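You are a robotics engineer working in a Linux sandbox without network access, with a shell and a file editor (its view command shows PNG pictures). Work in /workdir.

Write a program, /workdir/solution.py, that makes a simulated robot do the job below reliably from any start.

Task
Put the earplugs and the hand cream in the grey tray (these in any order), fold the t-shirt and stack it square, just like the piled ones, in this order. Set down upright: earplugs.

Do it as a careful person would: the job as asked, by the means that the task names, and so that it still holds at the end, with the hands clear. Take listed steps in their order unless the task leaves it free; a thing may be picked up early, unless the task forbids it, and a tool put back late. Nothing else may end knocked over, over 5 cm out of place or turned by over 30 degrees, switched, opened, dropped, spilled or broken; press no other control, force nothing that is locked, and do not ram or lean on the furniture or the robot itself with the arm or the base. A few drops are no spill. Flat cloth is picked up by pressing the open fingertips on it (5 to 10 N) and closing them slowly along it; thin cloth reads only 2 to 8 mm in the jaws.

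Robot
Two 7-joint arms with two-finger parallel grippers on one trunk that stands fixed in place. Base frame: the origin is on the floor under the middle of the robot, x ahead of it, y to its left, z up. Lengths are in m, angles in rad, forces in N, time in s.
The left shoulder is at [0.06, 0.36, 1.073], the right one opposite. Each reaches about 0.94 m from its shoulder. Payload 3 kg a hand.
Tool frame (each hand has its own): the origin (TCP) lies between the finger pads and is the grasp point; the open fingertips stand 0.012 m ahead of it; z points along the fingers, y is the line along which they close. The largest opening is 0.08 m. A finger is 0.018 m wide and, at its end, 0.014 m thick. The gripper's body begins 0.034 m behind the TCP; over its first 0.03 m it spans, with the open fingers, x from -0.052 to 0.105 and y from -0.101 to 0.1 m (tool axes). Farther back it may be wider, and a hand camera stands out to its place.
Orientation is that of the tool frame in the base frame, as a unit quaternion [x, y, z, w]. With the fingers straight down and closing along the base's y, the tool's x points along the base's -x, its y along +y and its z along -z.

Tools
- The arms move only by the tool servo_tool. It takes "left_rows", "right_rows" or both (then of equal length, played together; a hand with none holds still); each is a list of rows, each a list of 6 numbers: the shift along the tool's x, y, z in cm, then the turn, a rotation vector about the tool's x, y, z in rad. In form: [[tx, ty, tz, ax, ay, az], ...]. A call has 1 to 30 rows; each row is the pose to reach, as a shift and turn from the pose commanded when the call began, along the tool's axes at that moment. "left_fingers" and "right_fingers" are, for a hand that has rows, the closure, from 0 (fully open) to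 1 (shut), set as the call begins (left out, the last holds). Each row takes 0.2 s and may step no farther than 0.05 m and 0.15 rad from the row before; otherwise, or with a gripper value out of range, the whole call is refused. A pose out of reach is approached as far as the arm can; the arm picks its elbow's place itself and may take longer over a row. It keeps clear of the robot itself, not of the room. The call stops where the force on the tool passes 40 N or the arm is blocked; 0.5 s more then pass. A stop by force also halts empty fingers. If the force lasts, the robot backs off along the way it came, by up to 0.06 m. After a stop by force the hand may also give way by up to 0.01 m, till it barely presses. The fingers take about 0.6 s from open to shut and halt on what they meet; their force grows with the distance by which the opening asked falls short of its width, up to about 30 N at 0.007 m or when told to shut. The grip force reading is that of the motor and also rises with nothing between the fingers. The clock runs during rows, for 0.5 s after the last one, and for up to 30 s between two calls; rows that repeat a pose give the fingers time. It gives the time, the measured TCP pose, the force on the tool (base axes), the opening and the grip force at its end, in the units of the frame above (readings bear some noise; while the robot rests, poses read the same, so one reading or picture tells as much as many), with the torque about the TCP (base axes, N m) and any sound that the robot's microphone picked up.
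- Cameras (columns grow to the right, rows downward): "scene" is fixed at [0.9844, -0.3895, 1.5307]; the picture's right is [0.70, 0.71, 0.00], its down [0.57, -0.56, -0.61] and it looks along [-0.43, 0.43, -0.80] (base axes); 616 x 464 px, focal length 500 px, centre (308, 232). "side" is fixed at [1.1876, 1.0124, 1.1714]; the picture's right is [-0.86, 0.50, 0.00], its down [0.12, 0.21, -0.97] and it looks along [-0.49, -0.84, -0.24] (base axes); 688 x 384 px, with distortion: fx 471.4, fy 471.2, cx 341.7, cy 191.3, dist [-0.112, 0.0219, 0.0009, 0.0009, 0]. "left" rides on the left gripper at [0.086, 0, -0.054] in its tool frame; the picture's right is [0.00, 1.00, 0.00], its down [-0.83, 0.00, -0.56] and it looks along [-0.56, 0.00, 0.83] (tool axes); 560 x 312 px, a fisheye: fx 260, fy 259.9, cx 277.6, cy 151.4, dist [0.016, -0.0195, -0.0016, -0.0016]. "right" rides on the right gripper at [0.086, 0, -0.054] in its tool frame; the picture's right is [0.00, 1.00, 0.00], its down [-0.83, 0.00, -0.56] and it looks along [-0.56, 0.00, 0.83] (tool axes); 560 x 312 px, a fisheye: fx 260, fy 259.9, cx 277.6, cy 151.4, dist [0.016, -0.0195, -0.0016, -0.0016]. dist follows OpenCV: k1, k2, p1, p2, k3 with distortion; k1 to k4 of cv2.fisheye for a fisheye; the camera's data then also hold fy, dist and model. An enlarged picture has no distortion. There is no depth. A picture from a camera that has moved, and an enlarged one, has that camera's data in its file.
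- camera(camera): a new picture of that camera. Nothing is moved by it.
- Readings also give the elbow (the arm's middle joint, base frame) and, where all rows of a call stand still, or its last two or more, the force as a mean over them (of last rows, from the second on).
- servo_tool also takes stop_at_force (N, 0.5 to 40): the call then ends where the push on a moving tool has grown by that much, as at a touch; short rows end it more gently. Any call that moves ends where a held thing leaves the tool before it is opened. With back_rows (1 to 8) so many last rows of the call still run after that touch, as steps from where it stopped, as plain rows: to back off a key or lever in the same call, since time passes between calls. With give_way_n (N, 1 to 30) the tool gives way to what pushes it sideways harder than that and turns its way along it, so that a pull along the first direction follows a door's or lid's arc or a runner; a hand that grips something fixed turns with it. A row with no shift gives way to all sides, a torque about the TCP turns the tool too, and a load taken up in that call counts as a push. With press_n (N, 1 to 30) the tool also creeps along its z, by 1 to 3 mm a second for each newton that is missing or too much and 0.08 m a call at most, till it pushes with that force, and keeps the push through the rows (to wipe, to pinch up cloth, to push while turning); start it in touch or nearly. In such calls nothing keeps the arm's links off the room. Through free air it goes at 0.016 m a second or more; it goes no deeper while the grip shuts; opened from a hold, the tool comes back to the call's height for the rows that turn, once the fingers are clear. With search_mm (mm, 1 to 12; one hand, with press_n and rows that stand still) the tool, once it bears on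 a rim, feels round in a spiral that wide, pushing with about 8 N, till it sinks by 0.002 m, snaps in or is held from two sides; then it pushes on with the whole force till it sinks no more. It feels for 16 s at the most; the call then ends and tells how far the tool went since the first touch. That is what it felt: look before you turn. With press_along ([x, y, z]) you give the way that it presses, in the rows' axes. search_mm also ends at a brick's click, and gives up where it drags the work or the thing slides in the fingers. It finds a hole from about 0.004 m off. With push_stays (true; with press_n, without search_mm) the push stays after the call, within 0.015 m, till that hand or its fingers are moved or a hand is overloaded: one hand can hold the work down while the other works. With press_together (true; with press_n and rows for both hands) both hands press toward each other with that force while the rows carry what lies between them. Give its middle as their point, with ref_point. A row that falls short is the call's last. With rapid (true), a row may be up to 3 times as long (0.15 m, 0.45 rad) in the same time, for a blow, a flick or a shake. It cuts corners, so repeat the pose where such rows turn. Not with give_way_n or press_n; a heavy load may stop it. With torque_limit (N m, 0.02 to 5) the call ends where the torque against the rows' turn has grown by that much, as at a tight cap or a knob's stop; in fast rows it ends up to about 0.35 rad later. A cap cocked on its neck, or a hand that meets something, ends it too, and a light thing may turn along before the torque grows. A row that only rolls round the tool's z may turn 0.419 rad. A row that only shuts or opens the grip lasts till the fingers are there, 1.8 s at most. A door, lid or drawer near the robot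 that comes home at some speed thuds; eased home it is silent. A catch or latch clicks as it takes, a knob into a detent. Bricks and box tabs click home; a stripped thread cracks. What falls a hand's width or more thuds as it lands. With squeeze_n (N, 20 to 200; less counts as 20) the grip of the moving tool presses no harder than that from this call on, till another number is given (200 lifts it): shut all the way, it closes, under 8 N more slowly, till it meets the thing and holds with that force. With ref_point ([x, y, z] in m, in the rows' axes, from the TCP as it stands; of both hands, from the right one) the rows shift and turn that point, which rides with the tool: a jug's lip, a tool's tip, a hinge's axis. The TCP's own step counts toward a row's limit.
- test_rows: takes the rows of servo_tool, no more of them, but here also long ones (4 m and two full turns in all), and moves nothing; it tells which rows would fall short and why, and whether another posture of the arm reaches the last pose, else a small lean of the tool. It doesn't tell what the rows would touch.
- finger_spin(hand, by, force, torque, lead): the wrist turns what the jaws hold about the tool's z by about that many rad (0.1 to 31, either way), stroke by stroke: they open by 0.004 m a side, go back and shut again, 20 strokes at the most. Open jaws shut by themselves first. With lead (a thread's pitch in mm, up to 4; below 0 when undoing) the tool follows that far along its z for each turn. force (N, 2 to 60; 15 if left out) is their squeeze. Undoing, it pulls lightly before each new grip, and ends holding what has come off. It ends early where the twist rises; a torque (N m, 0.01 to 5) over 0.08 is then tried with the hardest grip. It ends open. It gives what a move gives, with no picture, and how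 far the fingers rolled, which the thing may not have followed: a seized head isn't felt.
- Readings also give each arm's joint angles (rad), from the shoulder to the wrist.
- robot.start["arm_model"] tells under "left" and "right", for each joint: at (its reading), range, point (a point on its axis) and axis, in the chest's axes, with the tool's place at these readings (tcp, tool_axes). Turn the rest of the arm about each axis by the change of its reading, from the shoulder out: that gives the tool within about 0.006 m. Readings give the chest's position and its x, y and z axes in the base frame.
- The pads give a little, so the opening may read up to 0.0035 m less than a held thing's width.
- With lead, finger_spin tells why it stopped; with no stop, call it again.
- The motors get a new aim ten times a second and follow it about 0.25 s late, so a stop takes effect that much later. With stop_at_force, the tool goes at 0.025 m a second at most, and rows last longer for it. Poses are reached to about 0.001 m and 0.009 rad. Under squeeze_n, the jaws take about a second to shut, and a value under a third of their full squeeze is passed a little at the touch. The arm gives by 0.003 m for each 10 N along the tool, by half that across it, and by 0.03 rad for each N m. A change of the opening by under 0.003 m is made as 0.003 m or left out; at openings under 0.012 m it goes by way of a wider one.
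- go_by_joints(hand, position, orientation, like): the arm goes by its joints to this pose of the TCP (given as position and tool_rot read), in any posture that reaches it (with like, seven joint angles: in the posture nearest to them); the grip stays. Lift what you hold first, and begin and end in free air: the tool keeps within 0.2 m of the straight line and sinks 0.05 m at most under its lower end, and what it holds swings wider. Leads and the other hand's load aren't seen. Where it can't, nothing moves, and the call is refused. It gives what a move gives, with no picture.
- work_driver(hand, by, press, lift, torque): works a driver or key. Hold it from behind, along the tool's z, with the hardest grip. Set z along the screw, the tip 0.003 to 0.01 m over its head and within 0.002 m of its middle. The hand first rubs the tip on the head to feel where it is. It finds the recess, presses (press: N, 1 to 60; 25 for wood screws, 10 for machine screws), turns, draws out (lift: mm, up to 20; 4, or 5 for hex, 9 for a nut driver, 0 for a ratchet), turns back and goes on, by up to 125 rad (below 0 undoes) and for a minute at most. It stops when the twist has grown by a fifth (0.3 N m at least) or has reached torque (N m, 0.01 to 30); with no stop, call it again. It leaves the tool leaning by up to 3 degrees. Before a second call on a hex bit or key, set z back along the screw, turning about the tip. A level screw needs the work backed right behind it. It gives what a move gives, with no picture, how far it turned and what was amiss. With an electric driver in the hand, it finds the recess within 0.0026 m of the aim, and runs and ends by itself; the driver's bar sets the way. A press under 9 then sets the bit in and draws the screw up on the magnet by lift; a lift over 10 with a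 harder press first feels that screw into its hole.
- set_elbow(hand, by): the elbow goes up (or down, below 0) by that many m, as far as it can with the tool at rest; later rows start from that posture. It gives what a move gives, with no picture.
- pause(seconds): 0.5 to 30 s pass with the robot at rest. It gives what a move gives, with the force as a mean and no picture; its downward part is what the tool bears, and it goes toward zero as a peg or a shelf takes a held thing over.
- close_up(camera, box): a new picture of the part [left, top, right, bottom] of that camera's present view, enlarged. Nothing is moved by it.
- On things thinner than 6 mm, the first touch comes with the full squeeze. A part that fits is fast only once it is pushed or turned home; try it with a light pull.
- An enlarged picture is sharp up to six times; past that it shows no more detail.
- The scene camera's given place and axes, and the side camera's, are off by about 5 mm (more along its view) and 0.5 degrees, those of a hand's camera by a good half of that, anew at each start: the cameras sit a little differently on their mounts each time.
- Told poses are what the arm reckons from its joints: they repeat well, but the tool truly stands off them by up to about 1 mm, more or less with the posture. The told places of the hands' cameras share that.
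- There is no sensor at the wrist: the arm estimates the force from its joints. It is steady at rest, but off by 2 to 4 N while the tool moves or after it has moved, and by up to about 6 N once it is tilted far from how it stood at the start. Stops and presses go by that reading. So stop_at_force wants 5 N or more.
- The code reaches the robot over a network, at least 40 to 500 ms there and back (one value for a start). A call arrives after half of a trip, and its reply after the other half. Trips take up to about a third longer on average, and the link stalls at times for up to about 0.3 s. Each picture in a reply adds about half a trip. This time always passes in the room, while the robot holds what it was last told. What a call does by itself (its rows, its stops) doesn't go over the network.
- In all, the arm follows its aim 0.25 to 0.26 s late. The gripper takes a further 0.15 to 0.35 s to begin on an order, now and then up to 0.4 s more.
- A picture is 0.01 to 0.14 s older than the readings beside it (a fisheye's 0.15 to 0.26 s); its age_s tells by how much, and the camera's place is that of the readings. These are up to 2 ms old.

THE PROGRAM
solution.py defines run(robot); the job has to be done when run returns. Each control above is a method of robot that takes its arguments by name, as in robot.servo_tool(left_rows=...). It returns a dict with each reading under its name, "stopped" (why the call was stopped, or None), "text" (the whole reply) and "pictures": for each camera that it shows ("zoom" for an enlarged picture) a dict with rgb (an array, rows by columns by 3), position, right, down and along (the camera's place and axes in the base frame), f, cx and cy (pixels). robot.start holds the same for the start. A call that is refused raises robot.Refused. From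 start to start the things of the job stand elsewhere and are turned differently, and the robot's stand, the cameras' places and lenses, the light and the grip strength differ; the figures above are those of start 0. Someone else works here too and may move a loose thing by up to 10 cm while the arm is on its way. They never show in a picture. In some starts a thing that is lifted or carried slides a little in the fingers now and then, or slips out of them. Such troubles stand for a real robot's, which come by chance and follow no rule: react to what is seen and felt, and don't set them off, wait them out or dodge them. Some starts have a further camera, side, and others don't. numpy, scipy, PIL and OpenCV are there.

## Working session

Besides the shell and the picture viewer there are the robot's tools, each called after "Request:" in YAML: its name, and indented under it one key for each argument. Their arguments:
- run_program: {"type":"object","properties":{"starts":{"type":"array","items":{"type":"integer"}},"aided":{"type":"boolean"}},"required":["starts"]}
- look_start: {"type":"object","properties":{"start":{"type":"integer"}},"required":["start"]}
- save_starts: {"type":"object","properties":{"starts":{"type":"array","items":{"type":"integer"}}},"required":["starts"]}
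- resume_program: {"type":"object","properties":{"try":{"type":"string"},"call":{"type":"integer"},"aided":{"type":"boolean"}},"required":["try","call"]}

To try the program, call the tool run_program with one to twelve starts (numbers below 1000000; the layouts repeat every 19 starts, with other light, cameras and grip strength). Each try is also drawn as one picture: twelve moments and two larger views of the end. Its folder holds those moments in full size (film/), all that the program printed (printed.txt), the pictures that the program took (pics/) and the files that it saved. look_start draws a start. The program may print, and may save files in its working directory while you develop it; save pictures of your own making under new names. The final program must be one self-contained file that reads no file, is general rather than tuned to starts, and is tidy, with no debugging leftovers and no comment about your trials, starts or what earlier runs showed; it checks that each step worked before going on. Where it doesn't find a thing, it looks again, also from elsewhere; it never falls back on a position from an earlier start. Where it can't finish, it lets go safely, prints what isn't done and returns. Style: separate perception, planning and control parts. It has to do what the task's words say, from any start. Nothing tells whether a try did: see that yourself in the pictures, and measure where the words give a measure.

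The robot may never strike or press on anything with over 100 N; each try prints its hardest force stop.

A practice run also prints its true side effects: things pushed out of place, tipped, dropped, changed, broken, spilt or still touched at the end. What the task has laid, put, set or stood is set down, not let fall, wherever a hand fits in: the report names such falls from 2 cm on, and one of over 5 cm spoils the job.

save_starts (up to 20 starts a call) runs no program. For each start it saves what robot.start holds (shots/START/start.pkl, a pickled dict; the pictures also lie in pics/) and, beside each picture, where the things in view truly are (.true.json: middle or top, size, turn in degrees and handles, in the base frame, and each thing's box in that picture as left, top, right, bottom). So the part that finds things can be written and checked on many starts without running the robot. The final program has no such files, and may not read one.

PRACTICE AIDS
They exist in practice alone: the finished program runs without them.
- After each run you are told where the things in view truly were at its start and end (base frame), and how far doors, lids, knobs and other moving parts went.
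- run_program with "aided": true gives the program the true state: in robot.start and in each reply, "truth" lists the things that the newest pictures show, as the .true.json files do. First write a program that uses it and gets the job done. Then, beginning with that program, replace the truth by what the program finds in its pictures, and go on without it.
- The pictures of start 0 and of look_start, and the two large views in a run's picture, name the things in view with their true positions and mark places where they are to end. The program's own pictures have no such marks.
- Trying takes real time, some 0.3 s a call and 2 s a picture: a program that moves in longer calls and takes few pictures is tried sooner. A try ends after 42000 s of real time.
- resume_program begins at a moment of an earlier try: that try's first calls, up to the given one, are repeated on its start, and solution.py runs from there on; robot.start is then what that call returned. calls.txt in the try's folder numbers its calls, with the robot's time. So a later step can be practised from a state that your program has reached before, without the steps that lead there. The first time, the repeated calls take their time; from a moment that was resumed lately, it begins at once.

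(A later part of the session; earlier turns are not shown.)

```bash
cd /workdir && python3 dev/cor.py 049; S=96,99,141,144,97,142,145,148,98,140,143; for s in ${S//,/ }; do echo "$s: $(grep -h -E '# (FLAP|square)' runs/049_start$s/log.txt | sed 's/np.float64//g' | sed -E 's/([0-9]\.[0-9]{4})[0-9]+/\1/g' | tr -s ' ' | tr '\n' '|')"; done;  X=0.48,0.96 Y=-0.28,0.36 R=0.0016 C=4 G=1.3 python3 dev/views.py 049 $S see_half; cp v/o.png v/half.png; python3 dev/pv.py 049 $S "lies_square,0.80" 0; grep -v "^STATE\|  T " runs/049_start146/log.txt | cut -c1-150 | sed -n '14,200p' | grep -v "# jar" | tail -70
```

```text
96 LT  13.1, 11.5 RT  13.1,-14.5 LB -17.0, 11.8 RB -17.1,-13.6 neck 14.4,+0.6 h 4.7 | hem 0.606,0.562 w 43 p-n 14.9 | (0.06, 0.013)
97 LT  13.9, 14.6 RT  14.8,-12.5 LB -19.1, 12.2 RB -17.3,-14.3 neck 16.2,+2.4 h 4.4 | hem 0.596 w 47 p-n 13.8 | (0.05, 0.022)
98 LT  14.2, 13.7 RT  14.7,-16.0 LB -15.9, 12.2 RB -17.1,-12.5 neck 15.7,-0.0 h 5.3 | hem 0.592 w 48 p-n 15.6 | (0.07, 0.032)
99 LT  13.4, 12.7 RT  14.1,-13.8 LB -18.9, 10.9 RB -18.1,-13.8 neck 15.6,+1.9 h 4.3 | hem 0.579 w 48 p-n 18.1 | (0.06, 0.013)
140 LT  14.7, 12.3 RT  13.2,-14.2 LB -17.3, 11.5 RB -17.6,-13.9 neck 16.2,+1.3 h 5.1 | hem 0.59 w 48 p-n 17.4 | (0.07, 0.032)
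141 LT  14.3, 14.2 RT  14.9,-14.6 LB -18.3, 11.7 RB -16.6,-14.7 neck 16.9,-0.1 h 5.2 | hem 0.592 w 48 p-n 16.5 | (0.06, 0.013)
142 LT  15.1, 13.1 RT  14.5,-16.7 LB -17.6, 12.4 RB -17.4,-13.9 neck 16.7,-2.1 h 4.0 | hem 0.578 w 43 p-n 17.2 | (0.05, 0.022)
143 LT  14.2, 13.8 RT  13.8,-14.7 LB -17.6, 10.6 RB -16.9,-13.8 neck 15.5,+1.3 h 4.5 | hem 0.592 w 48 p-n 18.3 | (0.07, 0.032)
144 LT  14.4, 13.1 RT  13.1,-14.2 LB -19.6, 12.3 RB -16.9,-13.6 neck 15.4,+0.3 h 4.2 | hem 0.596 w 45 p-n 12.5 | (0.06, 0.013)
145 LT  14.5, 13.0 RT  15.3,-15.6 LB -17.1, 11.5 RB -17.5,-14.3 neck 15.7,-0.5 h 4.2 | hem 0.522,0.566 w 45 p-n 16.8 | (0.05, 0.022)
148 LT  14.7, 12.7 RT  13.8,-13.6 LB -19.0, 12.2 RB -17.3,-14.6 neck 16.0,+1.0 h 4.2 | hem 0.582 w 48 p-n 18.8 | (0.05, 0.022)
av LT  14.2, 13.1 RT  14.1,-14.6 LB -17.9, 11.8 RB -17.2,-13.9 neck 15.9,+0.6 h 4.6
sd LT   0.6,  0.8 RT   0.7,  1.1 LB   1.1,  0.6 RB   0.4,  0.6 neck  0.7,+1.2 h 0.4
96:  # FLAP 4.9| # square 0.0205 ((-0.0059), (0.0016)) 3.4741|
99:  # FLAP 5.2| # square 0.019 ((-0.0277), (0.0022)) 9.3892|
141:  # FLAP 5.8| # square 0.0247 ((-0.0074), (-0.0048)) 8.3713|
144:  # FLAP 4.0| # square 0.0263 ((-0.0130), (0.0060)) 8.1016|
97:  # FLAP 4.5| # square 0.024 ((-0.0160), (0.0021)) 11.8797|
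142:  # FLAP 5.0| # square 0.0229 ((-0.0055), (-0.0028)) 1.798|
145:  # FLAP 6.0| # square 0.0257 ((-0.0037), (0.0004)) 5.3805|
148:  # FLAP 4.7| # square 0.0225 ((-0.0166), (0.0039)) 9.7077|
98:  # FLAP 5.4| # square 0.021 ((-0.0084), (-0.0028)) 4.4313|
140:  # FLAP 4.5| # square 0.0171 ((-0.0210), (0.0061)) 6.3295|
143:  # FLAP 5.6| # square 0.0096 ((-0.0175), (0.0096)) 8.5778|
[42] pick<put_in_tray<fill_tray 5 t=63.0 w=18061 | l 0.584,0.098,0.898 F-0,-1,1 o79.5 g0 q0.3,0.3,0.1,2.1,-0.2,0.6,0.9
[43] pick<put_in_tray<fill_tray left t=None w=18062
[44] pick<put_in_tray<fill_tray 2 t=64.4 w=18063 | l 0.586,0.099,0.833 F-0,-0,1 o79.5 g0 q0.4,0.5,0.1,2.1,-0.2,0.5,0.9
[45] pick<put_in_tray<fill_tray left t=None w=18064
[46] pick<put_in_tray<fill_tray 1 t=65.6 w=18064 | l 0.586,0.100,0.814 F0,-1,2 o79.5 g0 q0.4,0.5,0.1,2.1,-0.2,0.5,0.9
[47] lower<pick<put_in_tray 8 t=67.8 w=18066 | l 0.586,0.099,0.777 F-0,0,2 o79.5 g0 q0.4,0.6,0.1,2.1,-0.3,0.4,0.9
[48] set_fingers<pick<put_in_tray 1 t=69.9 w=18068 | l 0.586,0.099,0.778 F-0,-0,2 o44.5 g23 q0.4,0.6,0.1,2.1,-0.3,0.4,0.9
[49] put_in_tray<fill_tray<dev 15 t=73.6 w=18072 | l 0.852,0.248,0.822 F-0,-1,2 o44.5 g23 q0.1,1.1,0.1,1.0,-0.1,1.0,0.5
[50] lower<put_in_tray<fill_tray 9 t=76.2 w=18075 | l 0.853,0.248,0.782 F-0,-0,2 o44.5 g23 q0.1,1.2,0.1,0.9,-0.1,1.0,0.5 STOP stopped in row 9 (left h
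[51] set_fingers<release<put_in_tray 1 t=77.5 w=18077 | l 0.853,0.248,0.782 F-0,-0,2 o56.5 g0 q0.1,1.2,0.1,0.9,-0.1,1.0,0.5
[52] release<put_in_tray<fill_tray 3 t=78.8 w=18077 | l 0.853,0.248,0.881 F0,-2,1 o56.5 g0 q0.1,1.0,0.1,1.0,-0.1,1.1,0.5
[53] search<see_jars<fill_tray 7 t=81.0 w=18079 | l 0.620,0.212,1.101 F-0,-2,0 o79.5 g0 q0.1,0.1,0.2,1.9,-0.0,1.2,0.3
[54] search<see_jars<fill_tray left t=None w=18080
[55] search<see_jars<slide_tray 1 t=82.6 w=18082 | l 0.620,0.212,1.101 F0,-0,1 o79.5 g0 q0.1,0.1,0.2,1.9,-0.0,1.2,0.3
[56] search<see_jars<slide_tray left t=None w=18082
[57] slide_tray<clear_tray_away<stack_shirt 8 t=85.7 w=18085 | l 0.737,0.258,0.803 F1,-0,1 o27.6 g0 q0.1,0.8,0.1,1.6,-0.1,0.7,0.5
[58] lower<slide_tray<clear_tray_away 9 t=88.1 w=18087 | l 0.737,0.257,0.762 F1,0,2 o27.6 g0 q0.1,0.9,0.1,1.6,-0.1,0.7,0.5
[59] set_fingers<slide_tray<clear_tray_away 1 t=90.1 w=18089 | l 0.737,0.257,0.761 F0,0,1 o2.9 g30 q0.1,0.9,0.1,1.6,-0.1,0.7,0.5
[60] slide_tray<clear_tray_away<stack_shirt 30 t=96.8 w=18100 | l 0.729,0.317,0.761 F1,-3,4 o2.9 g17 q-0.0,0.8,0.1,1.7,-0.1,0.6,0.3
[61] slide_tray<clear_tray_away<stack_shirt 30 t=103.5 w=18112 | l 0.719,0.376,0.761 F2,-2,4 o2.9 g18 q-0.1,0.8,0.1,1.7,-0.1,0.6,0.2
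[62] slide_tray<clear_tray_away<stack_shirt 30 t=110.2 w=18124 | l 0.711,0.435,0.761 F1,-2,4 o2.9 g18 q-0.2,0.8,0.1,1.8,-0.1,0.6,0.1
[63] slide_tray<clear_tray_away<stack_shirt 30 t=116.8 w=18137 | l 0.702,0.493,0.761 F0,-2,5 o2.9 g18 q-0.3,0.8,0.1,1.8,-0.1,0.6,-0.1
[64] slide_tray<clear_tray_away<stack_shirt 11 t=119.7 w=18142 | l 0.698,0.516,0.761 F1,-3,4 o2.9 g18 q-0.4,0.8,0.1,1.8,-0.1,0.6,-0.2
[65] set_fingers<release<slide_tray 1 t=121.0 w=18144 | l 0.699,0.516,0.760 F2,-1,2 o24.9 g0 q-0.4,0.8,0.1,1.7,-0.1,0.6,-0.2
[66] release<slide_tray<clear_tray_away 3 t=122.2 w=18144 | l 0.699,0.516,0.860 F0,0,1 o24.9 g0 q-0.4,0.6,0.1,1.8,-0.1,0.8,-0.2
[67] search<see_jars<slide_tray 6 t=124.1 w=18146 | l 0.620,0.420,1.101 F1,-1,-0 o80.0 g0 q-0.3,0.0,0.2,2.0,-0.0,1.2,-0.1
[68] search<see_jars<slide_tray left t=None w=18147
[69] search<see_jars<fill_tray 1 t=125.6 w=18148 | l 0.620,0.414,1.101 F0,-1,1 o80.0 g0 q-0.3,0.0,0.2,2.0,-0.0,1.2,-0.1
[70] search<see_jars<fill_tray left t=None w=18149
[71] pick<put_in_tray<fill_tray 6 t=128.7 w=18151 | l 0.771,0.497,0.883 F-0,-2,1 o80.0 g0 q-0.4,0.8,0.2,1.4,-0.2,1.0,-0.6
[72] pick<put_in_tray<fill_tray left t=None w=18152
[73] pick<put_in_tray<fill_tray 2 t=130.2 w=18153 | l 0.773,0.491,0.818 F-0,0,2 o80.0 g0 q-0.3,0.9,0.2,1.4,-0.2,0.9,-0.6
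[74] pick<put_in_tray<fill_tray left t=None w=18154
[75] pick<put_in_tray<fill_tray 1 t=131.4 w=18155 | l 0.777,0.488,0.799 F0,-2,2 o80.0 g0 q-0.3,0.9,0.2,1.4,-0.2,0.8,-0.6
[76] lower<pick<put_in_tray 8 t=133.7 w=18157 | l 0.777,0.488,0.762 F-0,-1,2 o80.0 g0 q-0.3,1.0,0.2,1.4,-0.2,0.8,-0.6
[77] set_fingers<pick<put_in_tray 1 t=139.4 w=18165 | l 0.777,0.488,0.762 F-0,-1,1 o32.9 g23 q-0.3,1.0,0.2,1.4,-0.2,0.8,-0.6
[78] put_in_tray<fill_tray<clear_tray_away 11 t=142.2 w=18171 | l 0.732,0.476,0.824 F1,-0,-2 o32.9 g23 q-0.5,0.8,0.4,1.7,-0.4,0.8,-1.5
[79] lower<put_in_tray<fill_tray 13 t=145.5 w=18177 | l 0.732,0.476,0.762 F-0,0,-1 o32.9 g23 q-0.5,0.9,0.3,1.6,-0.4,0.7,-1.5
[80] set_fingers<release<put_in_tray 1 t=146.6 w=18179 | l 0.733,0.475,0.764 F0,-0,2 o44.9 g0 q-0.5,0.9,0.3,1.6,-0.4,0.7,-1.5
[81] release<put_in_tray<fill_tray 3 t=147.9 w=18180 | l 0.732,0.476,0.863 F-0,0,-1 o44.9 g0 q-0.5,0.7,0.4,1.7,-0.3,0.9,-1.5
[82] search<see_jars<fill_tray 12 t=150.9 w=18182 | l 0.621,0.413,1.101 F1,-0,2 o80.0 g0 q-0.4,0.0,0.3,2.0,-0.0,1.1,-0.1
[83] search<see_jars<fill_tray left t=None w=18183
[84] pick<put_in_tray<fill_tray 8 t=153.8 w=18185 | l 0.735,0.489,0.882 F0,-0,2 o80.0 g0 q-0.3,0.6,0.1,1.6,-0.1,0.9,0.9
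[85] pick<put_in_tray<fill_tray left t=None w=18186
[86] pick<put_in_tray<fill_tray 2 t=155.3 w=18187 | l 0.736,0.493,0.818 F-0,-1,1 o80.0 g0 q-0.3,0.8,0.1,1.6,-0.1,0.8,0.9
[87] pick<put_in_tray<fill_tray left t=None w=18188
[88] pick<put_in_tray<fill_tray 1 t=156.7 w=18189 | l 0.741,0.501,0.798 F1,-1,3 o80.0 g0 q-0.3,0.8,0.1,1.6,-0.1,0.8,0.9
[89] lower<pick<put_in_tray 7 t=158.7 w=18191 | l 0.741,0.501,0.763 F0,-1,2 o80.0 g0 q-0.3,0.9,0.1,1.6,-0.1,0.7,0.9
[90] set_fingers<pick<put_in_tray 1 t=164.9 w=18199 | l 0.741,0.501,0.763 F-0,0,0 o32.9 g23 q-0.3,0.9,0.1,1.6,-0.1,0.7,0.9
[91] put_in_tray<fill_tray<clear_tray_away 11 t=167.8 w=18205 | l 0.692,0.515,0.823 F2,-1,-1 o32.9 g23 q-0.5,0.7,0.3,1.8,-0.3,0.7,-0.1
[92] lower<put_in_tray<fill_tray 13 t=171.1 w=18210 | l 0.692,0.515,0.763 F-0,0,-2 o32.9 g23 q-0.5,0.8,0.3,1.8,-0.4,0.6,-0.0
[93] set_fingers<release<put_in_tray 1 t=172.3 w=18212 | l 0.692,0.515,0.763 F-0,0,1 o44.9 g0 q-0.5,0.8,0.3,1.8,-0.4,0.6,-0.0
[94] release<put_in_tray<fill_tray 3 t=173.6 w=18213 | l 0.691,0.515,0.863 F1,-1,1 o44.9 g0 q-0.6,0.6,0.4,1.8,-0.3,0.8,-0.1
[95] search<see_jars<fill_tray 6 t=175.5 w=18215 | l 0.621,0.447,1.101 F1,-0,1 o80.0 g0 q-0.6,0.0,0.5,1.9,-0.0,1.2,-0.1
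[96] unwind<search<see_jars 0 t=177.2 w=18216 | go_by_joints l 0.622,0.448,1.101 q-0.3,0.0,0.1,1.9,-0.0,1.2,-0.2
[97] search<see_jars<fill_tray left t=None w=18217
[98] search<see_jars<fill_tray 3 t=179.1 w=18219 | l 0.669,0.347,1.101 F1,-2,2 o80.0 g0 q-0.2,0.2,0.2,1.8,-0.0,1.2,0.0
[99] search<see_jars<fill_tray left t=None w=18219
[100] search<see_jars<fill_tray 5 t=181.9 w=18221 | l 0.590,0.546,1.101 F1,-3,3 o80.0 g0 q-0.4,0.0,0.0,2.0,0.0,1.2,-0.3
[101] search<see_jars<fill_tray left t=None w=18222
[102] search<see_jars<fill_tray 4 t=184.6 w=18224 | l 0.579,0.449,0.956 F-0,-1,1 o80.0 g0 q-0.3,0.1,0.1,2.3,-0.0,0.8,-0.2
[103] search<see_jars<fill_tray left t=None w=18225
[104] search<see_jars<fill_tray 4 t=186.5 w=18227 | l 0.580,0.298,0.957 F1,0,1 o80.0 g0 q-0.1,0.1,0.2,2.3,-0.0,0.8,0.1
[105] search<see_jars<fill_tray left t=None w=18228
[106] search<see_jars<fill_tray 4 t=189.2 w=18230 | l 0.680,0.446,0.957 F1,-0,-0 o80.0 g0 q-0.2,0.4,0.1,1.9,-0.0,0.9,-0.1
[107] search<see_jars<fill_tray left t=None w=18231
[108] let_go<dev<<module> 1 t=191.3 w=18232 | l 0.680,0.447,0.957 F0,-1,0 o80.0 g0 q-0.2,0.4,0.1,1.9,-0.0,0.9,-0.1 | r 0.620,-0.580,1.201 F-2,-2,1 o80
[109] let_go<dev<<module> 1 t=192.1 w=18233 | l 0.680,0.447,0.957 F0,-1,0 o80.0 g0 q-0.2,0.4,0.1,1.9,-0.0,0.9,-0.1 | r 0.620,-0.580,1.201 F-2,-2,1 o80
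[110] let_go<dev<<module> 1 t=193.0 w=18234 | l 0.680,0.447,0.957 F0,-1,0 o80.0 g0 q-0.2,0.4,0.1,1.9,-0.0,0.9,-0.1 | r 0.620,-0.580,1.201 F-1,-2,1 o80
   PRINT Stopped, since the tray or a jar was not found. Not done: fold the t-shirt and stack it; put the tray back; put the pile back.
```

View /workdir/v/o.png

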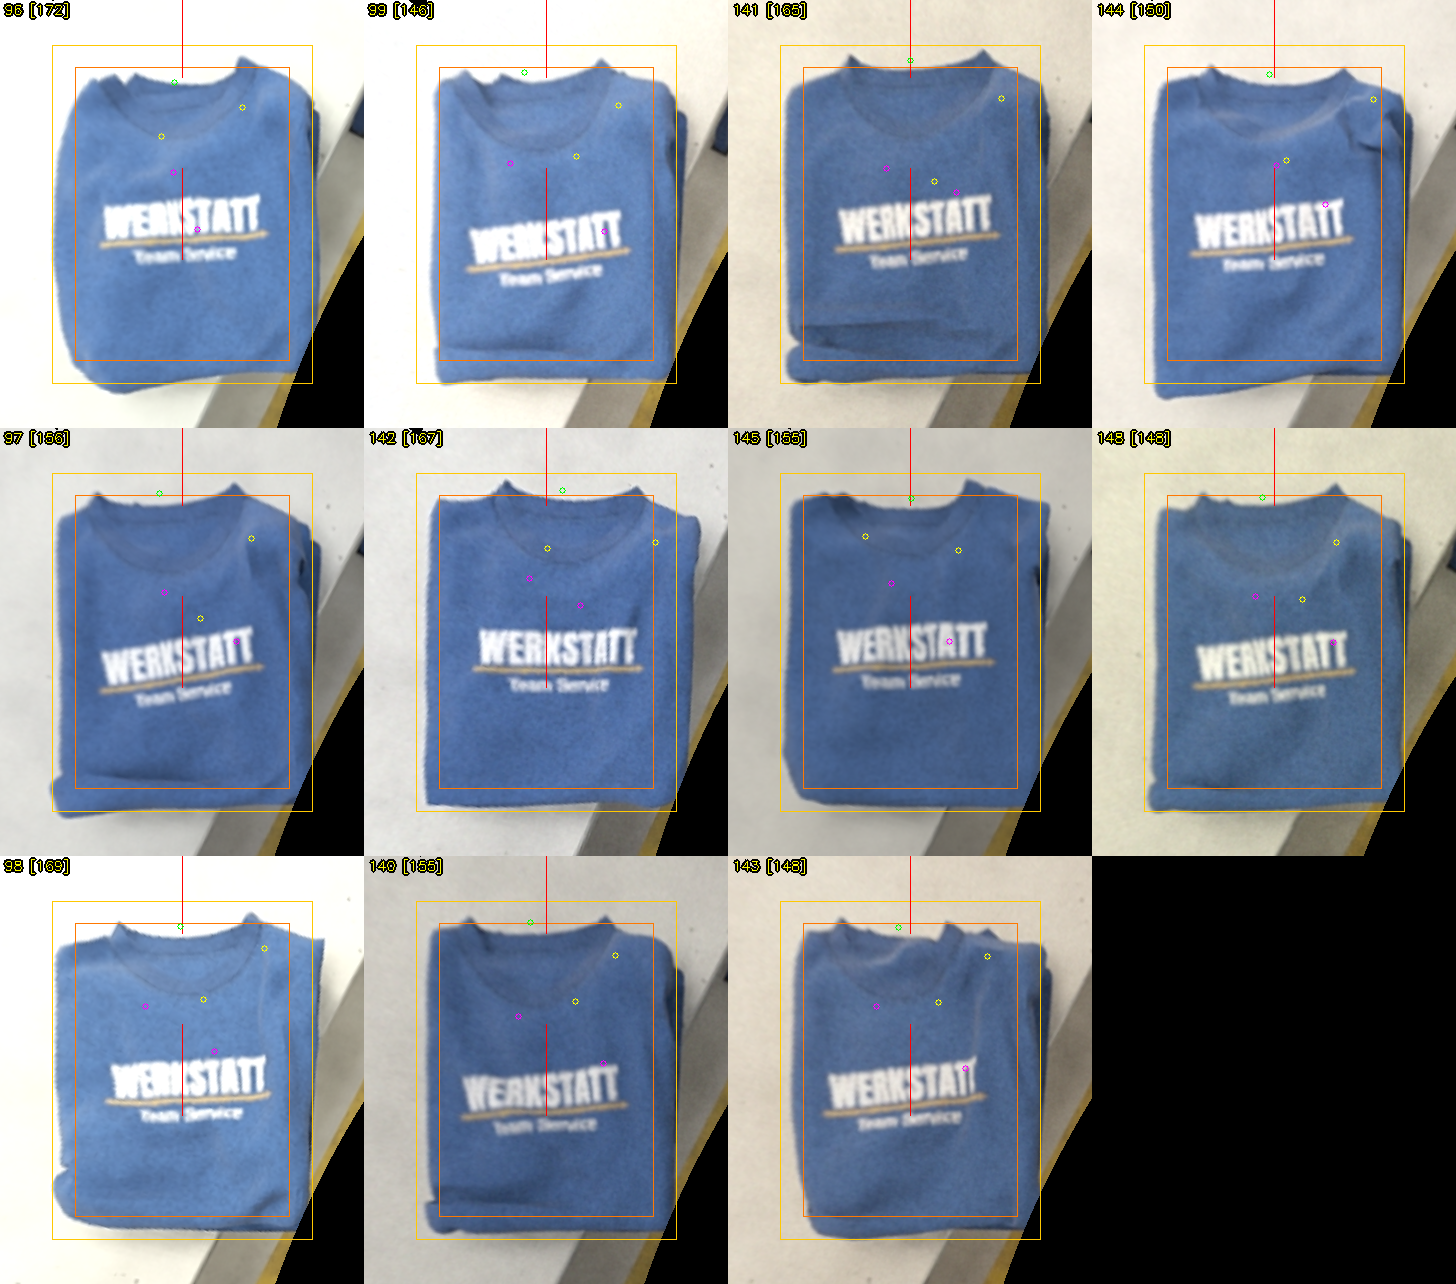

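View /workdir/v/half.png

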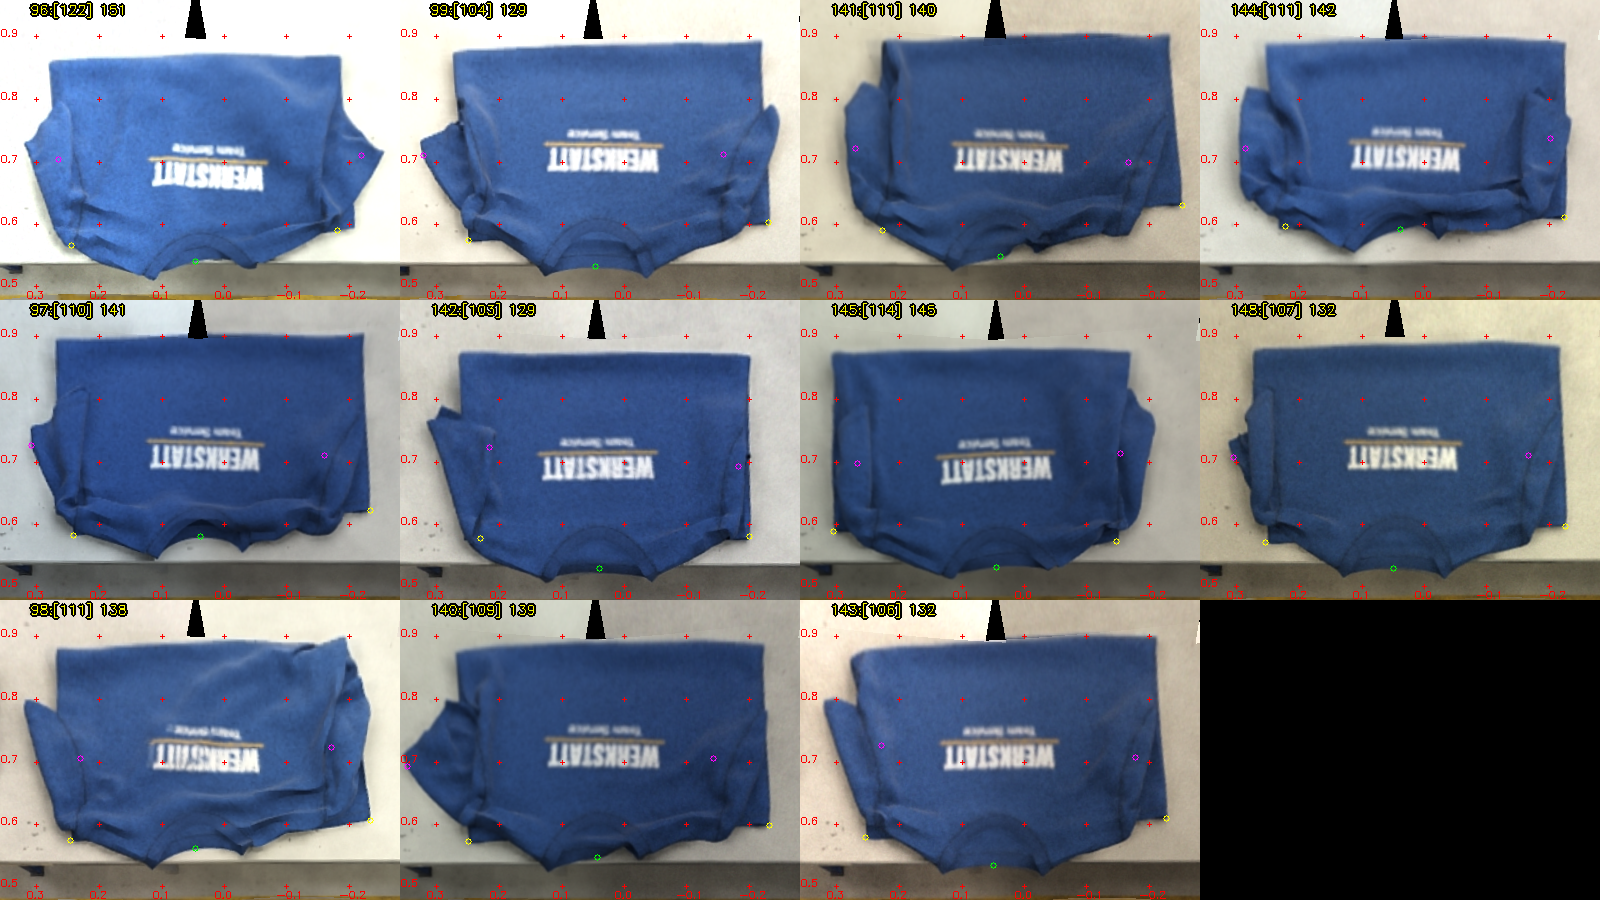

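```bash
cd /workdir && grep -v "^STATE\|  T " runs/049_start146/log.txt | cut -c1-170 | sed -n '14,62p'; grep -n "# jar" runs/049_start146/log.txt | tail -24; ls runs/049_start146/pics | tr '\n' ' '; cat dev/mm.py
```

```text
[13] search<survey<dev right t=None w=18017
[14] search<see_jars<fill_tray 8 t=21.6 w=18019 | l 0.622,0.213,1.101 F0,-1,1 o79.8 g0 q0.2,0.1,0.0,1.9,-0.0,1.2,0.3
[15] search<see_jars<fill_tray left t=None w=18020
   # jar hand cream [0.    0.795 0.094] 0.5988
   # jar earplugs [0.    0.585 0.099] 0.8987
[16] pick<put_in_tray<fill_tray 10 t=24.8 w=18023 | l 0.795,0.095,0.883 F-0,-0,-1 o79.8 g0 q0.2,1.0,0.2,1.0,-0.2,1.1,-0.9
[17] pick<put_in_tray<fill_tray left t=None w=18023
   # jar hand cream [0.    0.796 0.095] 0.6512
[18] pick<put_in_tray<fill_tray 2 t=26.2 w=18024 | l 0.796,0.094,0.819 F0,-1,1 o79.8 g0 q0.2,1.1,0.2,1.0,-0.2,1.1,-0.9
[19] pick<put_in_tray<fill_tray left t=None w=18025
   # jar hand cream [0.    0.796 0.096] 0.6744
[20] pick<put_in_tray<fill_tray 1 t=28.2 w=18027 | l 0.796,0.096,0.797 F0,0,0 o79.8 g0 q0.2,1.1,0.2,1.0,-0.2,1.0,-0.9
[21] lower<pick<put_in_tray 7 t=30.2 w=18028 | l 0.795,0.095,0.763 F0,-1,2 o79.8 g0 q0.3,1.2,0.2,0.9,-0.2,1.0,-0.9
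[22] set_fingers<pick<put_in_tray 1 t=32.1 w=18030 | l 0.795,0.095,0.763 F0,-0,2 o51.9 g23 q0.3,1.2,0.2,0.9,-0.2,1.0,-0.9
[23] put_in_tray<fill_tray<dev 8 t=34.4 w=18032 | l 0.793,0.221,0.801 F0,-2,-0 o30.3 g0 q0.1,1.0,0.2,1.3,-0.2,0.9,-1.0 STOP stopped in row 8 (left hand): the held thing l
   PRINT An attempt to move the hand cream failed: a move was stopped: stopped in row 8 (left hand): the held thing left the tool; the commanded pose is now the measured 
[24] let_go<attempt<__exit__ 1 t=35.2 w=18033 | l 0.794,0.221,0.801 F0,-1,-0 o0.0 g2 q0.1,1.0,0.2,1.3,-0.2,0.9,-1.0 | r 0.620,-0.580,1.201 F-0,-1,0 o80.0 g0 q-0.2,0.1,-0.
[25] let_go<attempt<__exit__ 1 t=36.5 w=18034 | l 0.794,0.221,0.801 F0,-1,-0 o25.0 g0 q0.1,1.0,0.2,1.3,-0.2,0.9,-1.0 | r 0.620,-0.580,1.201 F-0,-1,0 o80.0 g0 q-0.2,0.1,-0
[26] let_go<attempt<__exit__ 3 t=37.8 w=18035 | l 0.793,0.221,0.901 F-1,-1,0 o25.0 g0 q0.1,0.8,0.2,1.3,-0.2,1.0,-1.0 | r 0.620,-0.580,1.201 F-0,-1,0 o80.0 g0 q-0.2,0.1,-0
[27] search<see_jars<fill_tray 10 t=40.5 w=18036 | l 0.620,0.212,1.101 F1,-0,0 o80.0 g0 q0.2,0.1,0.1,1.9,-0.0,1.2,0.3
[28] search<see_jars<fill_tray left t=None w=18037
   # jar hand cream [0.    0.807 0.138] 0.2532
   # jar earplugs [0.    0.585 0.098] 0.9058
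[29] pick<put_in_tray<fill_tray 10 t=43.8 w=18040 | l 0.807,0.137,0.884 F-0,0,1 o80.0 g0 q0.2,1.0,0.2,1.0,-0.2,1.1,-0.9
[30] pick<put_in_tray<fill_tray left t=None w=18041
   # jar hand cream [0.    0.802 0.14 ] 0.5325
[31] pick<put_in_tray<fill_tray 2 t=45.1 w=18042 | l 0.803,0.140,0.818 F0,0,1 o80.0 g0 q0.2,1.1,0.2,1.1,-0.2,1.0,-0.9
[32] pick<put_in_tray<fill_tray left t=None w=18043
   # jar hand cream [0.    0.803 0.133] 0.7817
[33] pick<put_in_tray<fill_tray 1 t=46.5 w=18044 | l 0.803,0.133,0.797 F0,0,-0 o80.0 g0 q0.2,1.1,0.2,1.0,-0.2,1.0,-0.9
[34] lower<pick<put_in_tray 7 t=48.6 w=18046 | l 0.802,0.133,0.764 F1,-1,1 o80.0 g0 q0.2,1.2,0.2,1.0,-0.2,1.0,-0.9
[35] set_fingers<pick<put_in_tray 1 t=50.5 w=18047 | l 0.802,0.133,0.764 F1,-2,1 o51.6 g23 q0.2,1.2,0.2,1.0,-0.2,1.0,-0.9
[36] put_in_tray<fill_tray<dev 6 t=53.1 w=18050 | l 0.794,0.229,0.801 F0,-0,0 o51.6 g23 q0.0,1.0,0.2,1.3,-0.2,0.9,-1.0
[37] lower<put_in_tray<fill_tray 8 t=55.6 w=18053 | l 0.794,0.229,0.768 F0,-0,2 o51.4 g23 q0.0,1.0,0.2,1.2,-0.2,0.9,-1.0 STOP stopped in row 8 (left hand): the force on t
[38] set_fingers<release<put_in_tray 1 t=56.7 w=18054 | l 0.794,0.229,0.767 F0,-0,1 o63.4 g0 q0.0,1.0,0.2,1.2,-0.2,0.9,-1.0
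[39] release<put_in_tray<fill_tray 3 t=58.0 w=18056 | l 0.795,0.229,0.868 F1,0,1 o63.4 g0 q0.0,0.9,0.2,1.3,-0.2,1.0,-1.0
[40] search<see_jars<fill_tray 10 t=60.6 w=18058 | l 0.620,0.211,1.101 F1,-0,1 o79.5 g0 q0.2,0.1,0.1,1.9,-0.0,1.2,0.3
[41] search<see_jars<fill_tray left t=None w=18059
   # jar hand cream [0.    0.782 0.234] 0.334
   # jar earplugs [0.    0.585 0.098] 0.9014
[42] pick<put_in_tray<fill_tray 5 t=63.0 w=18061 | l 0.584,0.098,0.898 F-0,-1,1 o79.5 g0 q0.3,0.3,0.1,2.1,-0.2,0.6,0.9
[43] pick<put_in_tray<fill_tray left t=None w=18062
   # jar earplugs [0.    0.585 0.1  ] 0.8342
[44] pick<put_in_tray<fill_tray 2 t=64.4 w=18063 | l 0.586,0.099,0.833 F-0,-0,1 o79.5 g0 q0.4,0.5,0.1,2.1,-0.2,0.5,0.9
[45] pick<put_in_tray<fill_tray left t=None w=18064
   # jar earplugs [0.    0.587 0.1  ] 0.7977
[46] pick<put_in_tray<fill_tray 1 t=65.6 w=18064 | l 0.586,0.100,0.814 F0,-1,2 o79.5 g0 q0.4,0.5,0.1,2.1,-0.2,0.5,0.9
[47] lower<pick<put_in_tray 8 t=67.8 w=18066 | l 0.586,0.099,0.777 F-0,0,2 o79.5 g0 q0.4,0.6,0.1,2.1,-0.3,0.4,0.9
[48] set_fingers<pick<put_in_tray 1 t=69.9 w=18068 | l 0.586,0.099,0.778 F-0,-0,2 o44.5 g23 q0.4,0.6,0.1,2.1,-0.3,0.4,0.9
37:   # jar hand cream [0.    0.796 0.096] 0.6744
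49:   # jar hand cream [0.    0.807 0.138] 0.2532
50:   # jar earplugs [0.    0.585 0.098] 0.9058
54:   # jar hand cream [0.    0.802 0.14 ] 0.5325
58:   # jar hand cream [0.    0.803 0.133] 0.7817
69:   # jar hand cream [0.    0.782 0.234] 0.334
70:   # jar earplugs [0.    0.585 0.098] 0.9014
74:   # jar earplugs [0.    0.585 0.1  ] 0.8342
78:   # jar earplugs [0.    0.587 0.1  ] 0.7977
89:   # jar hand cream [0.    0.815 0.268] 0.4014
90:   # jar earplugs [0.    0.854 0.244] 0.6991
95:   # jar hand cream [0.    0.815 0.267] 0.3901
96:   # jar earplugs [0.    0.855 0.244] 0.7093
110:   # jar hand cream [0.    0.774 0.498] 0.5375
111:   # jar earplugs [0.    0.808 0.462] 0.7977
115:   # jar hand cream [0.    0.772 0.496] 0.5167
116:   # jar earplugs [0.    0.805 0.462] 0.7776
120:   # jar hand cream [0.    0.772 0.49 ] 0.5794
124:   # jar hand cream [0.    0.777 0.488] 0.6531
135:   # jar hand cream [0.    0.736 0.488] 0.5421
136:   # jar earplugs [0.    0.706 0.438] 0.9052
140:   # jar hand cream [0.    0.736 0.493] 0.5413
144:   # jar hand cream [0.    0.741 0.501] 0.6241
156:   # jar hand cream [0.    0.67  0.517] 0.46
000_left.json 000_left.png 000_right.json 000_right.png 000_scene.json 000_scene.png 000_side.json 000_side.png 002_left.json 002_left.png 003_right.json 003_right.png 005_left.json 005_left.png 006_left.json 006_left.png 015_right.json 015_right.png 018_left.json 018_left.png 020_left.json 020_left.png 022_left.json 022_left.png 034_left.json 034_left.png 036_left.json 036_left.png 038_left.json 038_left.png 050_left.json 050_left.png 052_left.json 052_left.png 054_left.json 054_left.png 066_left.json 066_left.png 068_left.json 068_left.png 086_left.json 086_left.png 088_left.json 088_left.png 090_left.json 090_left.png 092_left.json 092_left.png 104_left.json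 104_left.png 106_left.json 106_left.png 108_left.json 108_left.png 121_left.json 121_left.png 123_left.json 123_left.png 125_left.json 125_left.png 128_left.json 128_left.png 130_left.json 130_left.png 132_left.json 132_left.png #!/usr/bin/env python3
# mm.py run starts(comma) glob [a:b] : one row per start
import sys,glob,cv2,numpy as np,os
W=int(os.environ.get('W',300)); rows=[]; C=int(os.environ.get('C',99))
for s in sys.argv[2].split(','):
    fs=[f for f in sorted(glob.glob(f'/workdir/runs/{sys.argv[1]}_start{s}/{sys.argv[3] if "/" in sys.argv[3] else "pics/*"+sys.argv[3]+"*"}.png')) if '/000_' not in f]
    if len(sys.argv)>4: fs=eval(f'fs[{sys.argv[4]}]') if ':' in sys.argv[4] else [fs[int(k)] for k in sys.argv[4].split(',') if int(k)<len(fs)]
    ims=[]
    for f in fs:
        i=cv2.imread(f); i=cv2.resize(i,(W,int(i.shape[0]*W/i.shape[1])),interpolation=cv2.INTER_AREA if i.shape[1]>W else cv2.INTER_CUBIC)
        for col,t in(((0,0,0),3),((0,255,255),1)): cv2.putText(i,s+':'+os.path.basename(f)[:-4],(4,14),0,0.5,col,t)
        ims.append(i)
    rows+=[ims[k:k+C] for k in range(0,len(ims),C)]
n=max(map(len,rows)); out=[]
for r in rows:
    h=max(i.shape[0] for i in r); row=np.zeros((h,W*n,3),np.uint8)
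    for j,i in enumerate(r): row[:i.shape[0],j*W:(j+1)*W]=i
    out.append(row)
cv2.imwrite('/workdir/v/m.png',np.vstack(out)); print(np.vstack(out).shape)
```

```bash
cd /workdir && W=560 C=3 python3 dev/mm.py 049 146 left 6,9,12,14,16,17,18,20,21
```

```text
(936, 1680, 3)
```

View /workdir/v/m.png

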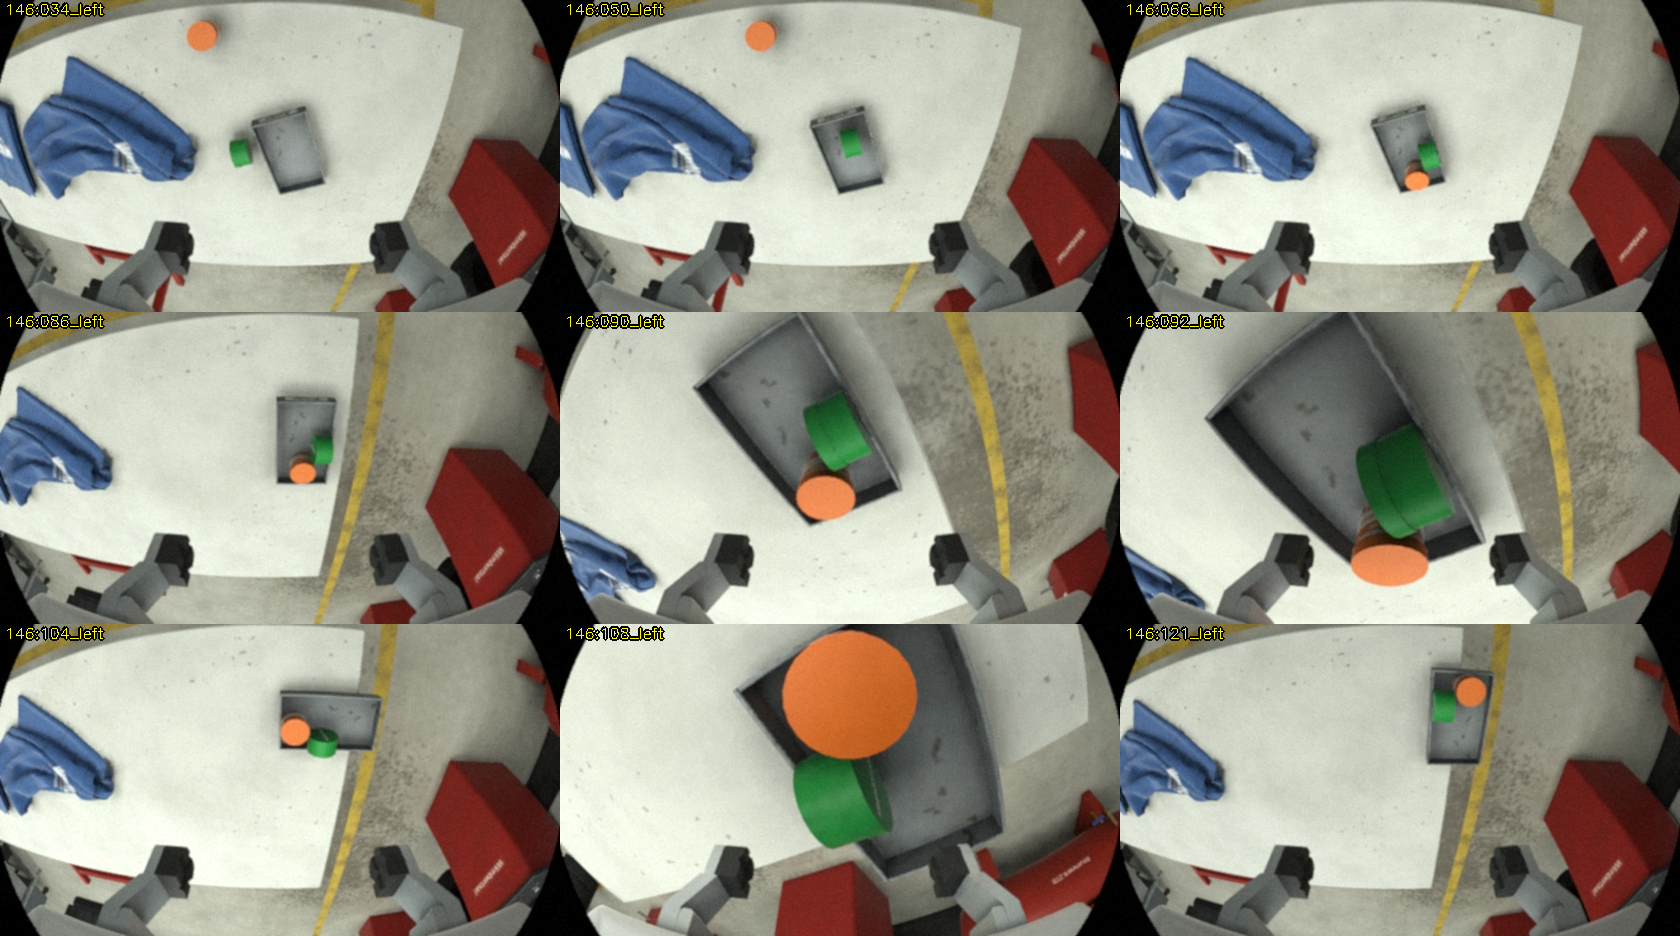

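```bash
cd /workdir && cat dev/r_tip.py; cat dev/see.py | head -60; grep -h "set_fingers<pick" runs/0[34]*_start*/log.txt | sed -E 's/^\[[0-9]+\] (\S+).* o([0-9.]+) .*/\1 \2/' | awk '{printf "%s %.0f\n",$1,$2}' | sort | uniq -c
```

```text
TRUTH = ('tray', 'earpl', 'cream')
def dev(robot):
    # practice: lay the earplugs on their side (on the table or in the tray), then let the program recover
    job = Job(Spy(robot)); arms = job.arms
    job.survey(); keep(job, 'survey')
    jar = JARS[1]
    rng = np.random.default_rng(int(abs(robot.start['left_position'][0]) * 1e4))
    jars, cloth = job.see_jars()
    job.put_in_tray(JARS[0], jars, cloth)
    jars, cloth = job.see_jars()
    g = job.pick(jar, jars[jar], pose(jars[jar].centre, job.bench.z + 0.037, -30))
    intray = rng.random() < 0.5
    yaw = rng.uniform(-200, -100)
    xy = spot(job.tray, 0.048, 0) if intray else np.array([0.64, job.tray.centre[1] - 0.14])
    if intray: yaw = job.tray.angle + rng.choice([-180, -90, -140])
    note('tip', intray, yaw)
    arms.move({'left': raised(g, 0.08)}, {'left': pose(xy, job.bench.z + 0.12, yaw)}, {'left': pose(xy, job.bench.z + 0.1, yaw, 66, yaw + 180)},
              {'left': pose(xy, job.bench.z + (0.07 if intray else 0.06), yaw, 66, yaw + 180)})
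    arms.release(['left'], 0.075, (0, 0, 0.1))
    job.fill_tray(); keep(job, 'filled')
    job.clear_tray_away(); keep(job, 'away')
    job.slide_tray(job.tray_home)
import sys,json,glob,os,time; sys.path.insert(0,'/workdir/dev')
import geo
for f in ('a_base','b_see'): exec(compile(open(f'/workdir/src/{f}.py').read(),f,'exec'))
np.set_printoptions(precision=3,suppress=True,linewidth=160)
def P(path,opening=0.08): return Picture(geo.load(path),opening,0.74)
def RP(run,s,n,opening=0.08): return P(sorted(glob.glob(f'/workdir/runs/{run}_start{s}/pics/{n}*.png'))[0][:-4],opening)
def truth(s):
    T={}
    for f in glob.glob(f'/workdir/shots/{s}/pics/*.true.json'):
        for t in json.load(open(f))['things']: T[t['name']]=t
    return T
ctr=lambda t:np.array(t.get('centre',t.get('top')))[:2]
import pickle
def SP(s,h):
    st=pickle.load(open(f'/workdir/shots/{s}/start.pkl','rb')); d=st['pictures'][h]; tool=Pose(np.array(st[h+'_position']),Rotation.from_quat(st[h+'_tool_rot']).as_matrix())
    sh=find_mount_shift(Picture(d,0.08,0.74),tool); return Picture(d,0.08,0.74,np.zeros(3) if sh is None else sh),sh
def note(*a): NOTES.append(a)
NOTES=[]
import re
def calls(run,s,pat=''):
    """yield (picture path, log line, truth dict, state) for each camera call of a logged run"""
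    d=f'/workdir/runs/{run}_start{s}'; pics=[f[:-4] for f in sorted(glob.glob(d+'/pics/*.png')) if '/000_' not in f]
    L=open(d+'/log.txt').read().split('\n'); out=[]; st={}; op={'l':0.08,'r':0.08}
    for l in L:
        if l.startswith('STATE') and not st: st=eval(l.split(' ',3)[3])
    for l in L:
        for h,o in re.findall(r'\| ([lr]) .*? o([\d.]+) g',l): op[h]=float(o)/1000
        m=re.match(r'\[\d+\] \S+ (left|right|scene|side) ',l)
        if m: out.append([pics[len(out)],l,{},m[1],op.get(m[1][0],0)])
        m=re.match(r'      T ([a-z ]+) ([-\d.,]+) \S+$',l)
        if m: out[-1][2][m[1]]=np.array(eval(m[2]))
        m=re.match(r'      T hem (\S+) (\S+) cuff (\S+) (\S+) neck (\S+)',l)
        if m: v=[np.array(eval(x)) for x in m.groups()]; out[-1][2].update(hem=v[:2],cuff=v[2:4],neck=v[4:])
        m=re.match(r'      T folded work t-shirt (\S+) (\S+)',l)
        if m and eval(m[1])[2]>0.76: out[-1][2]['pile']=np.array([*eval(m[1]),float(m[2])])
    for f,l,T,h,o in out:
        if h in HANDS and re.search(pat,l): yield Picture(geo.load(f),o,0.74,st['mount_shift'][h]),os.path.basename(f),l,T,st
      9 set_fingers<pick<dev 44
      5 set_fingers<pick<dev 45
      1 set_fingers<pick<put_in_tray 0
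      2 set_fingers<pick<put_in_tray 33
     27 set_fingers<pick<put_in_tray 44
     60 set_fingers<pick<put_in_tray 45
      1 set_fingers<pick<put_in_tray 49
     41 set_fingers<pick<put_in_tray 51
     53 set_fingers<pick<put_in_tray 52
      3 set_fingers<pick<stand_up 39
      2 set_fingers<pick<stand_up 43
      8 set_fingers<pick<stand_up 44
      1 set_fingers<pick<stand_up 46
      5 set_fingers<pick<stand_up 47
      2 set_fingers<pick<stand_up 48
      1 set_fingers<pick<stand_up 51
      4 set_fingers<pick_jar<fill_tray 44
      1 set_fingers<pick_jar<fill_tray 45
      1 set_fingers<pick_jar<fill_tray 46
      1 set_fingers<pick_jar<fill_tray 51
      5 set_fingers<pick_jar<fill_tray 52
```

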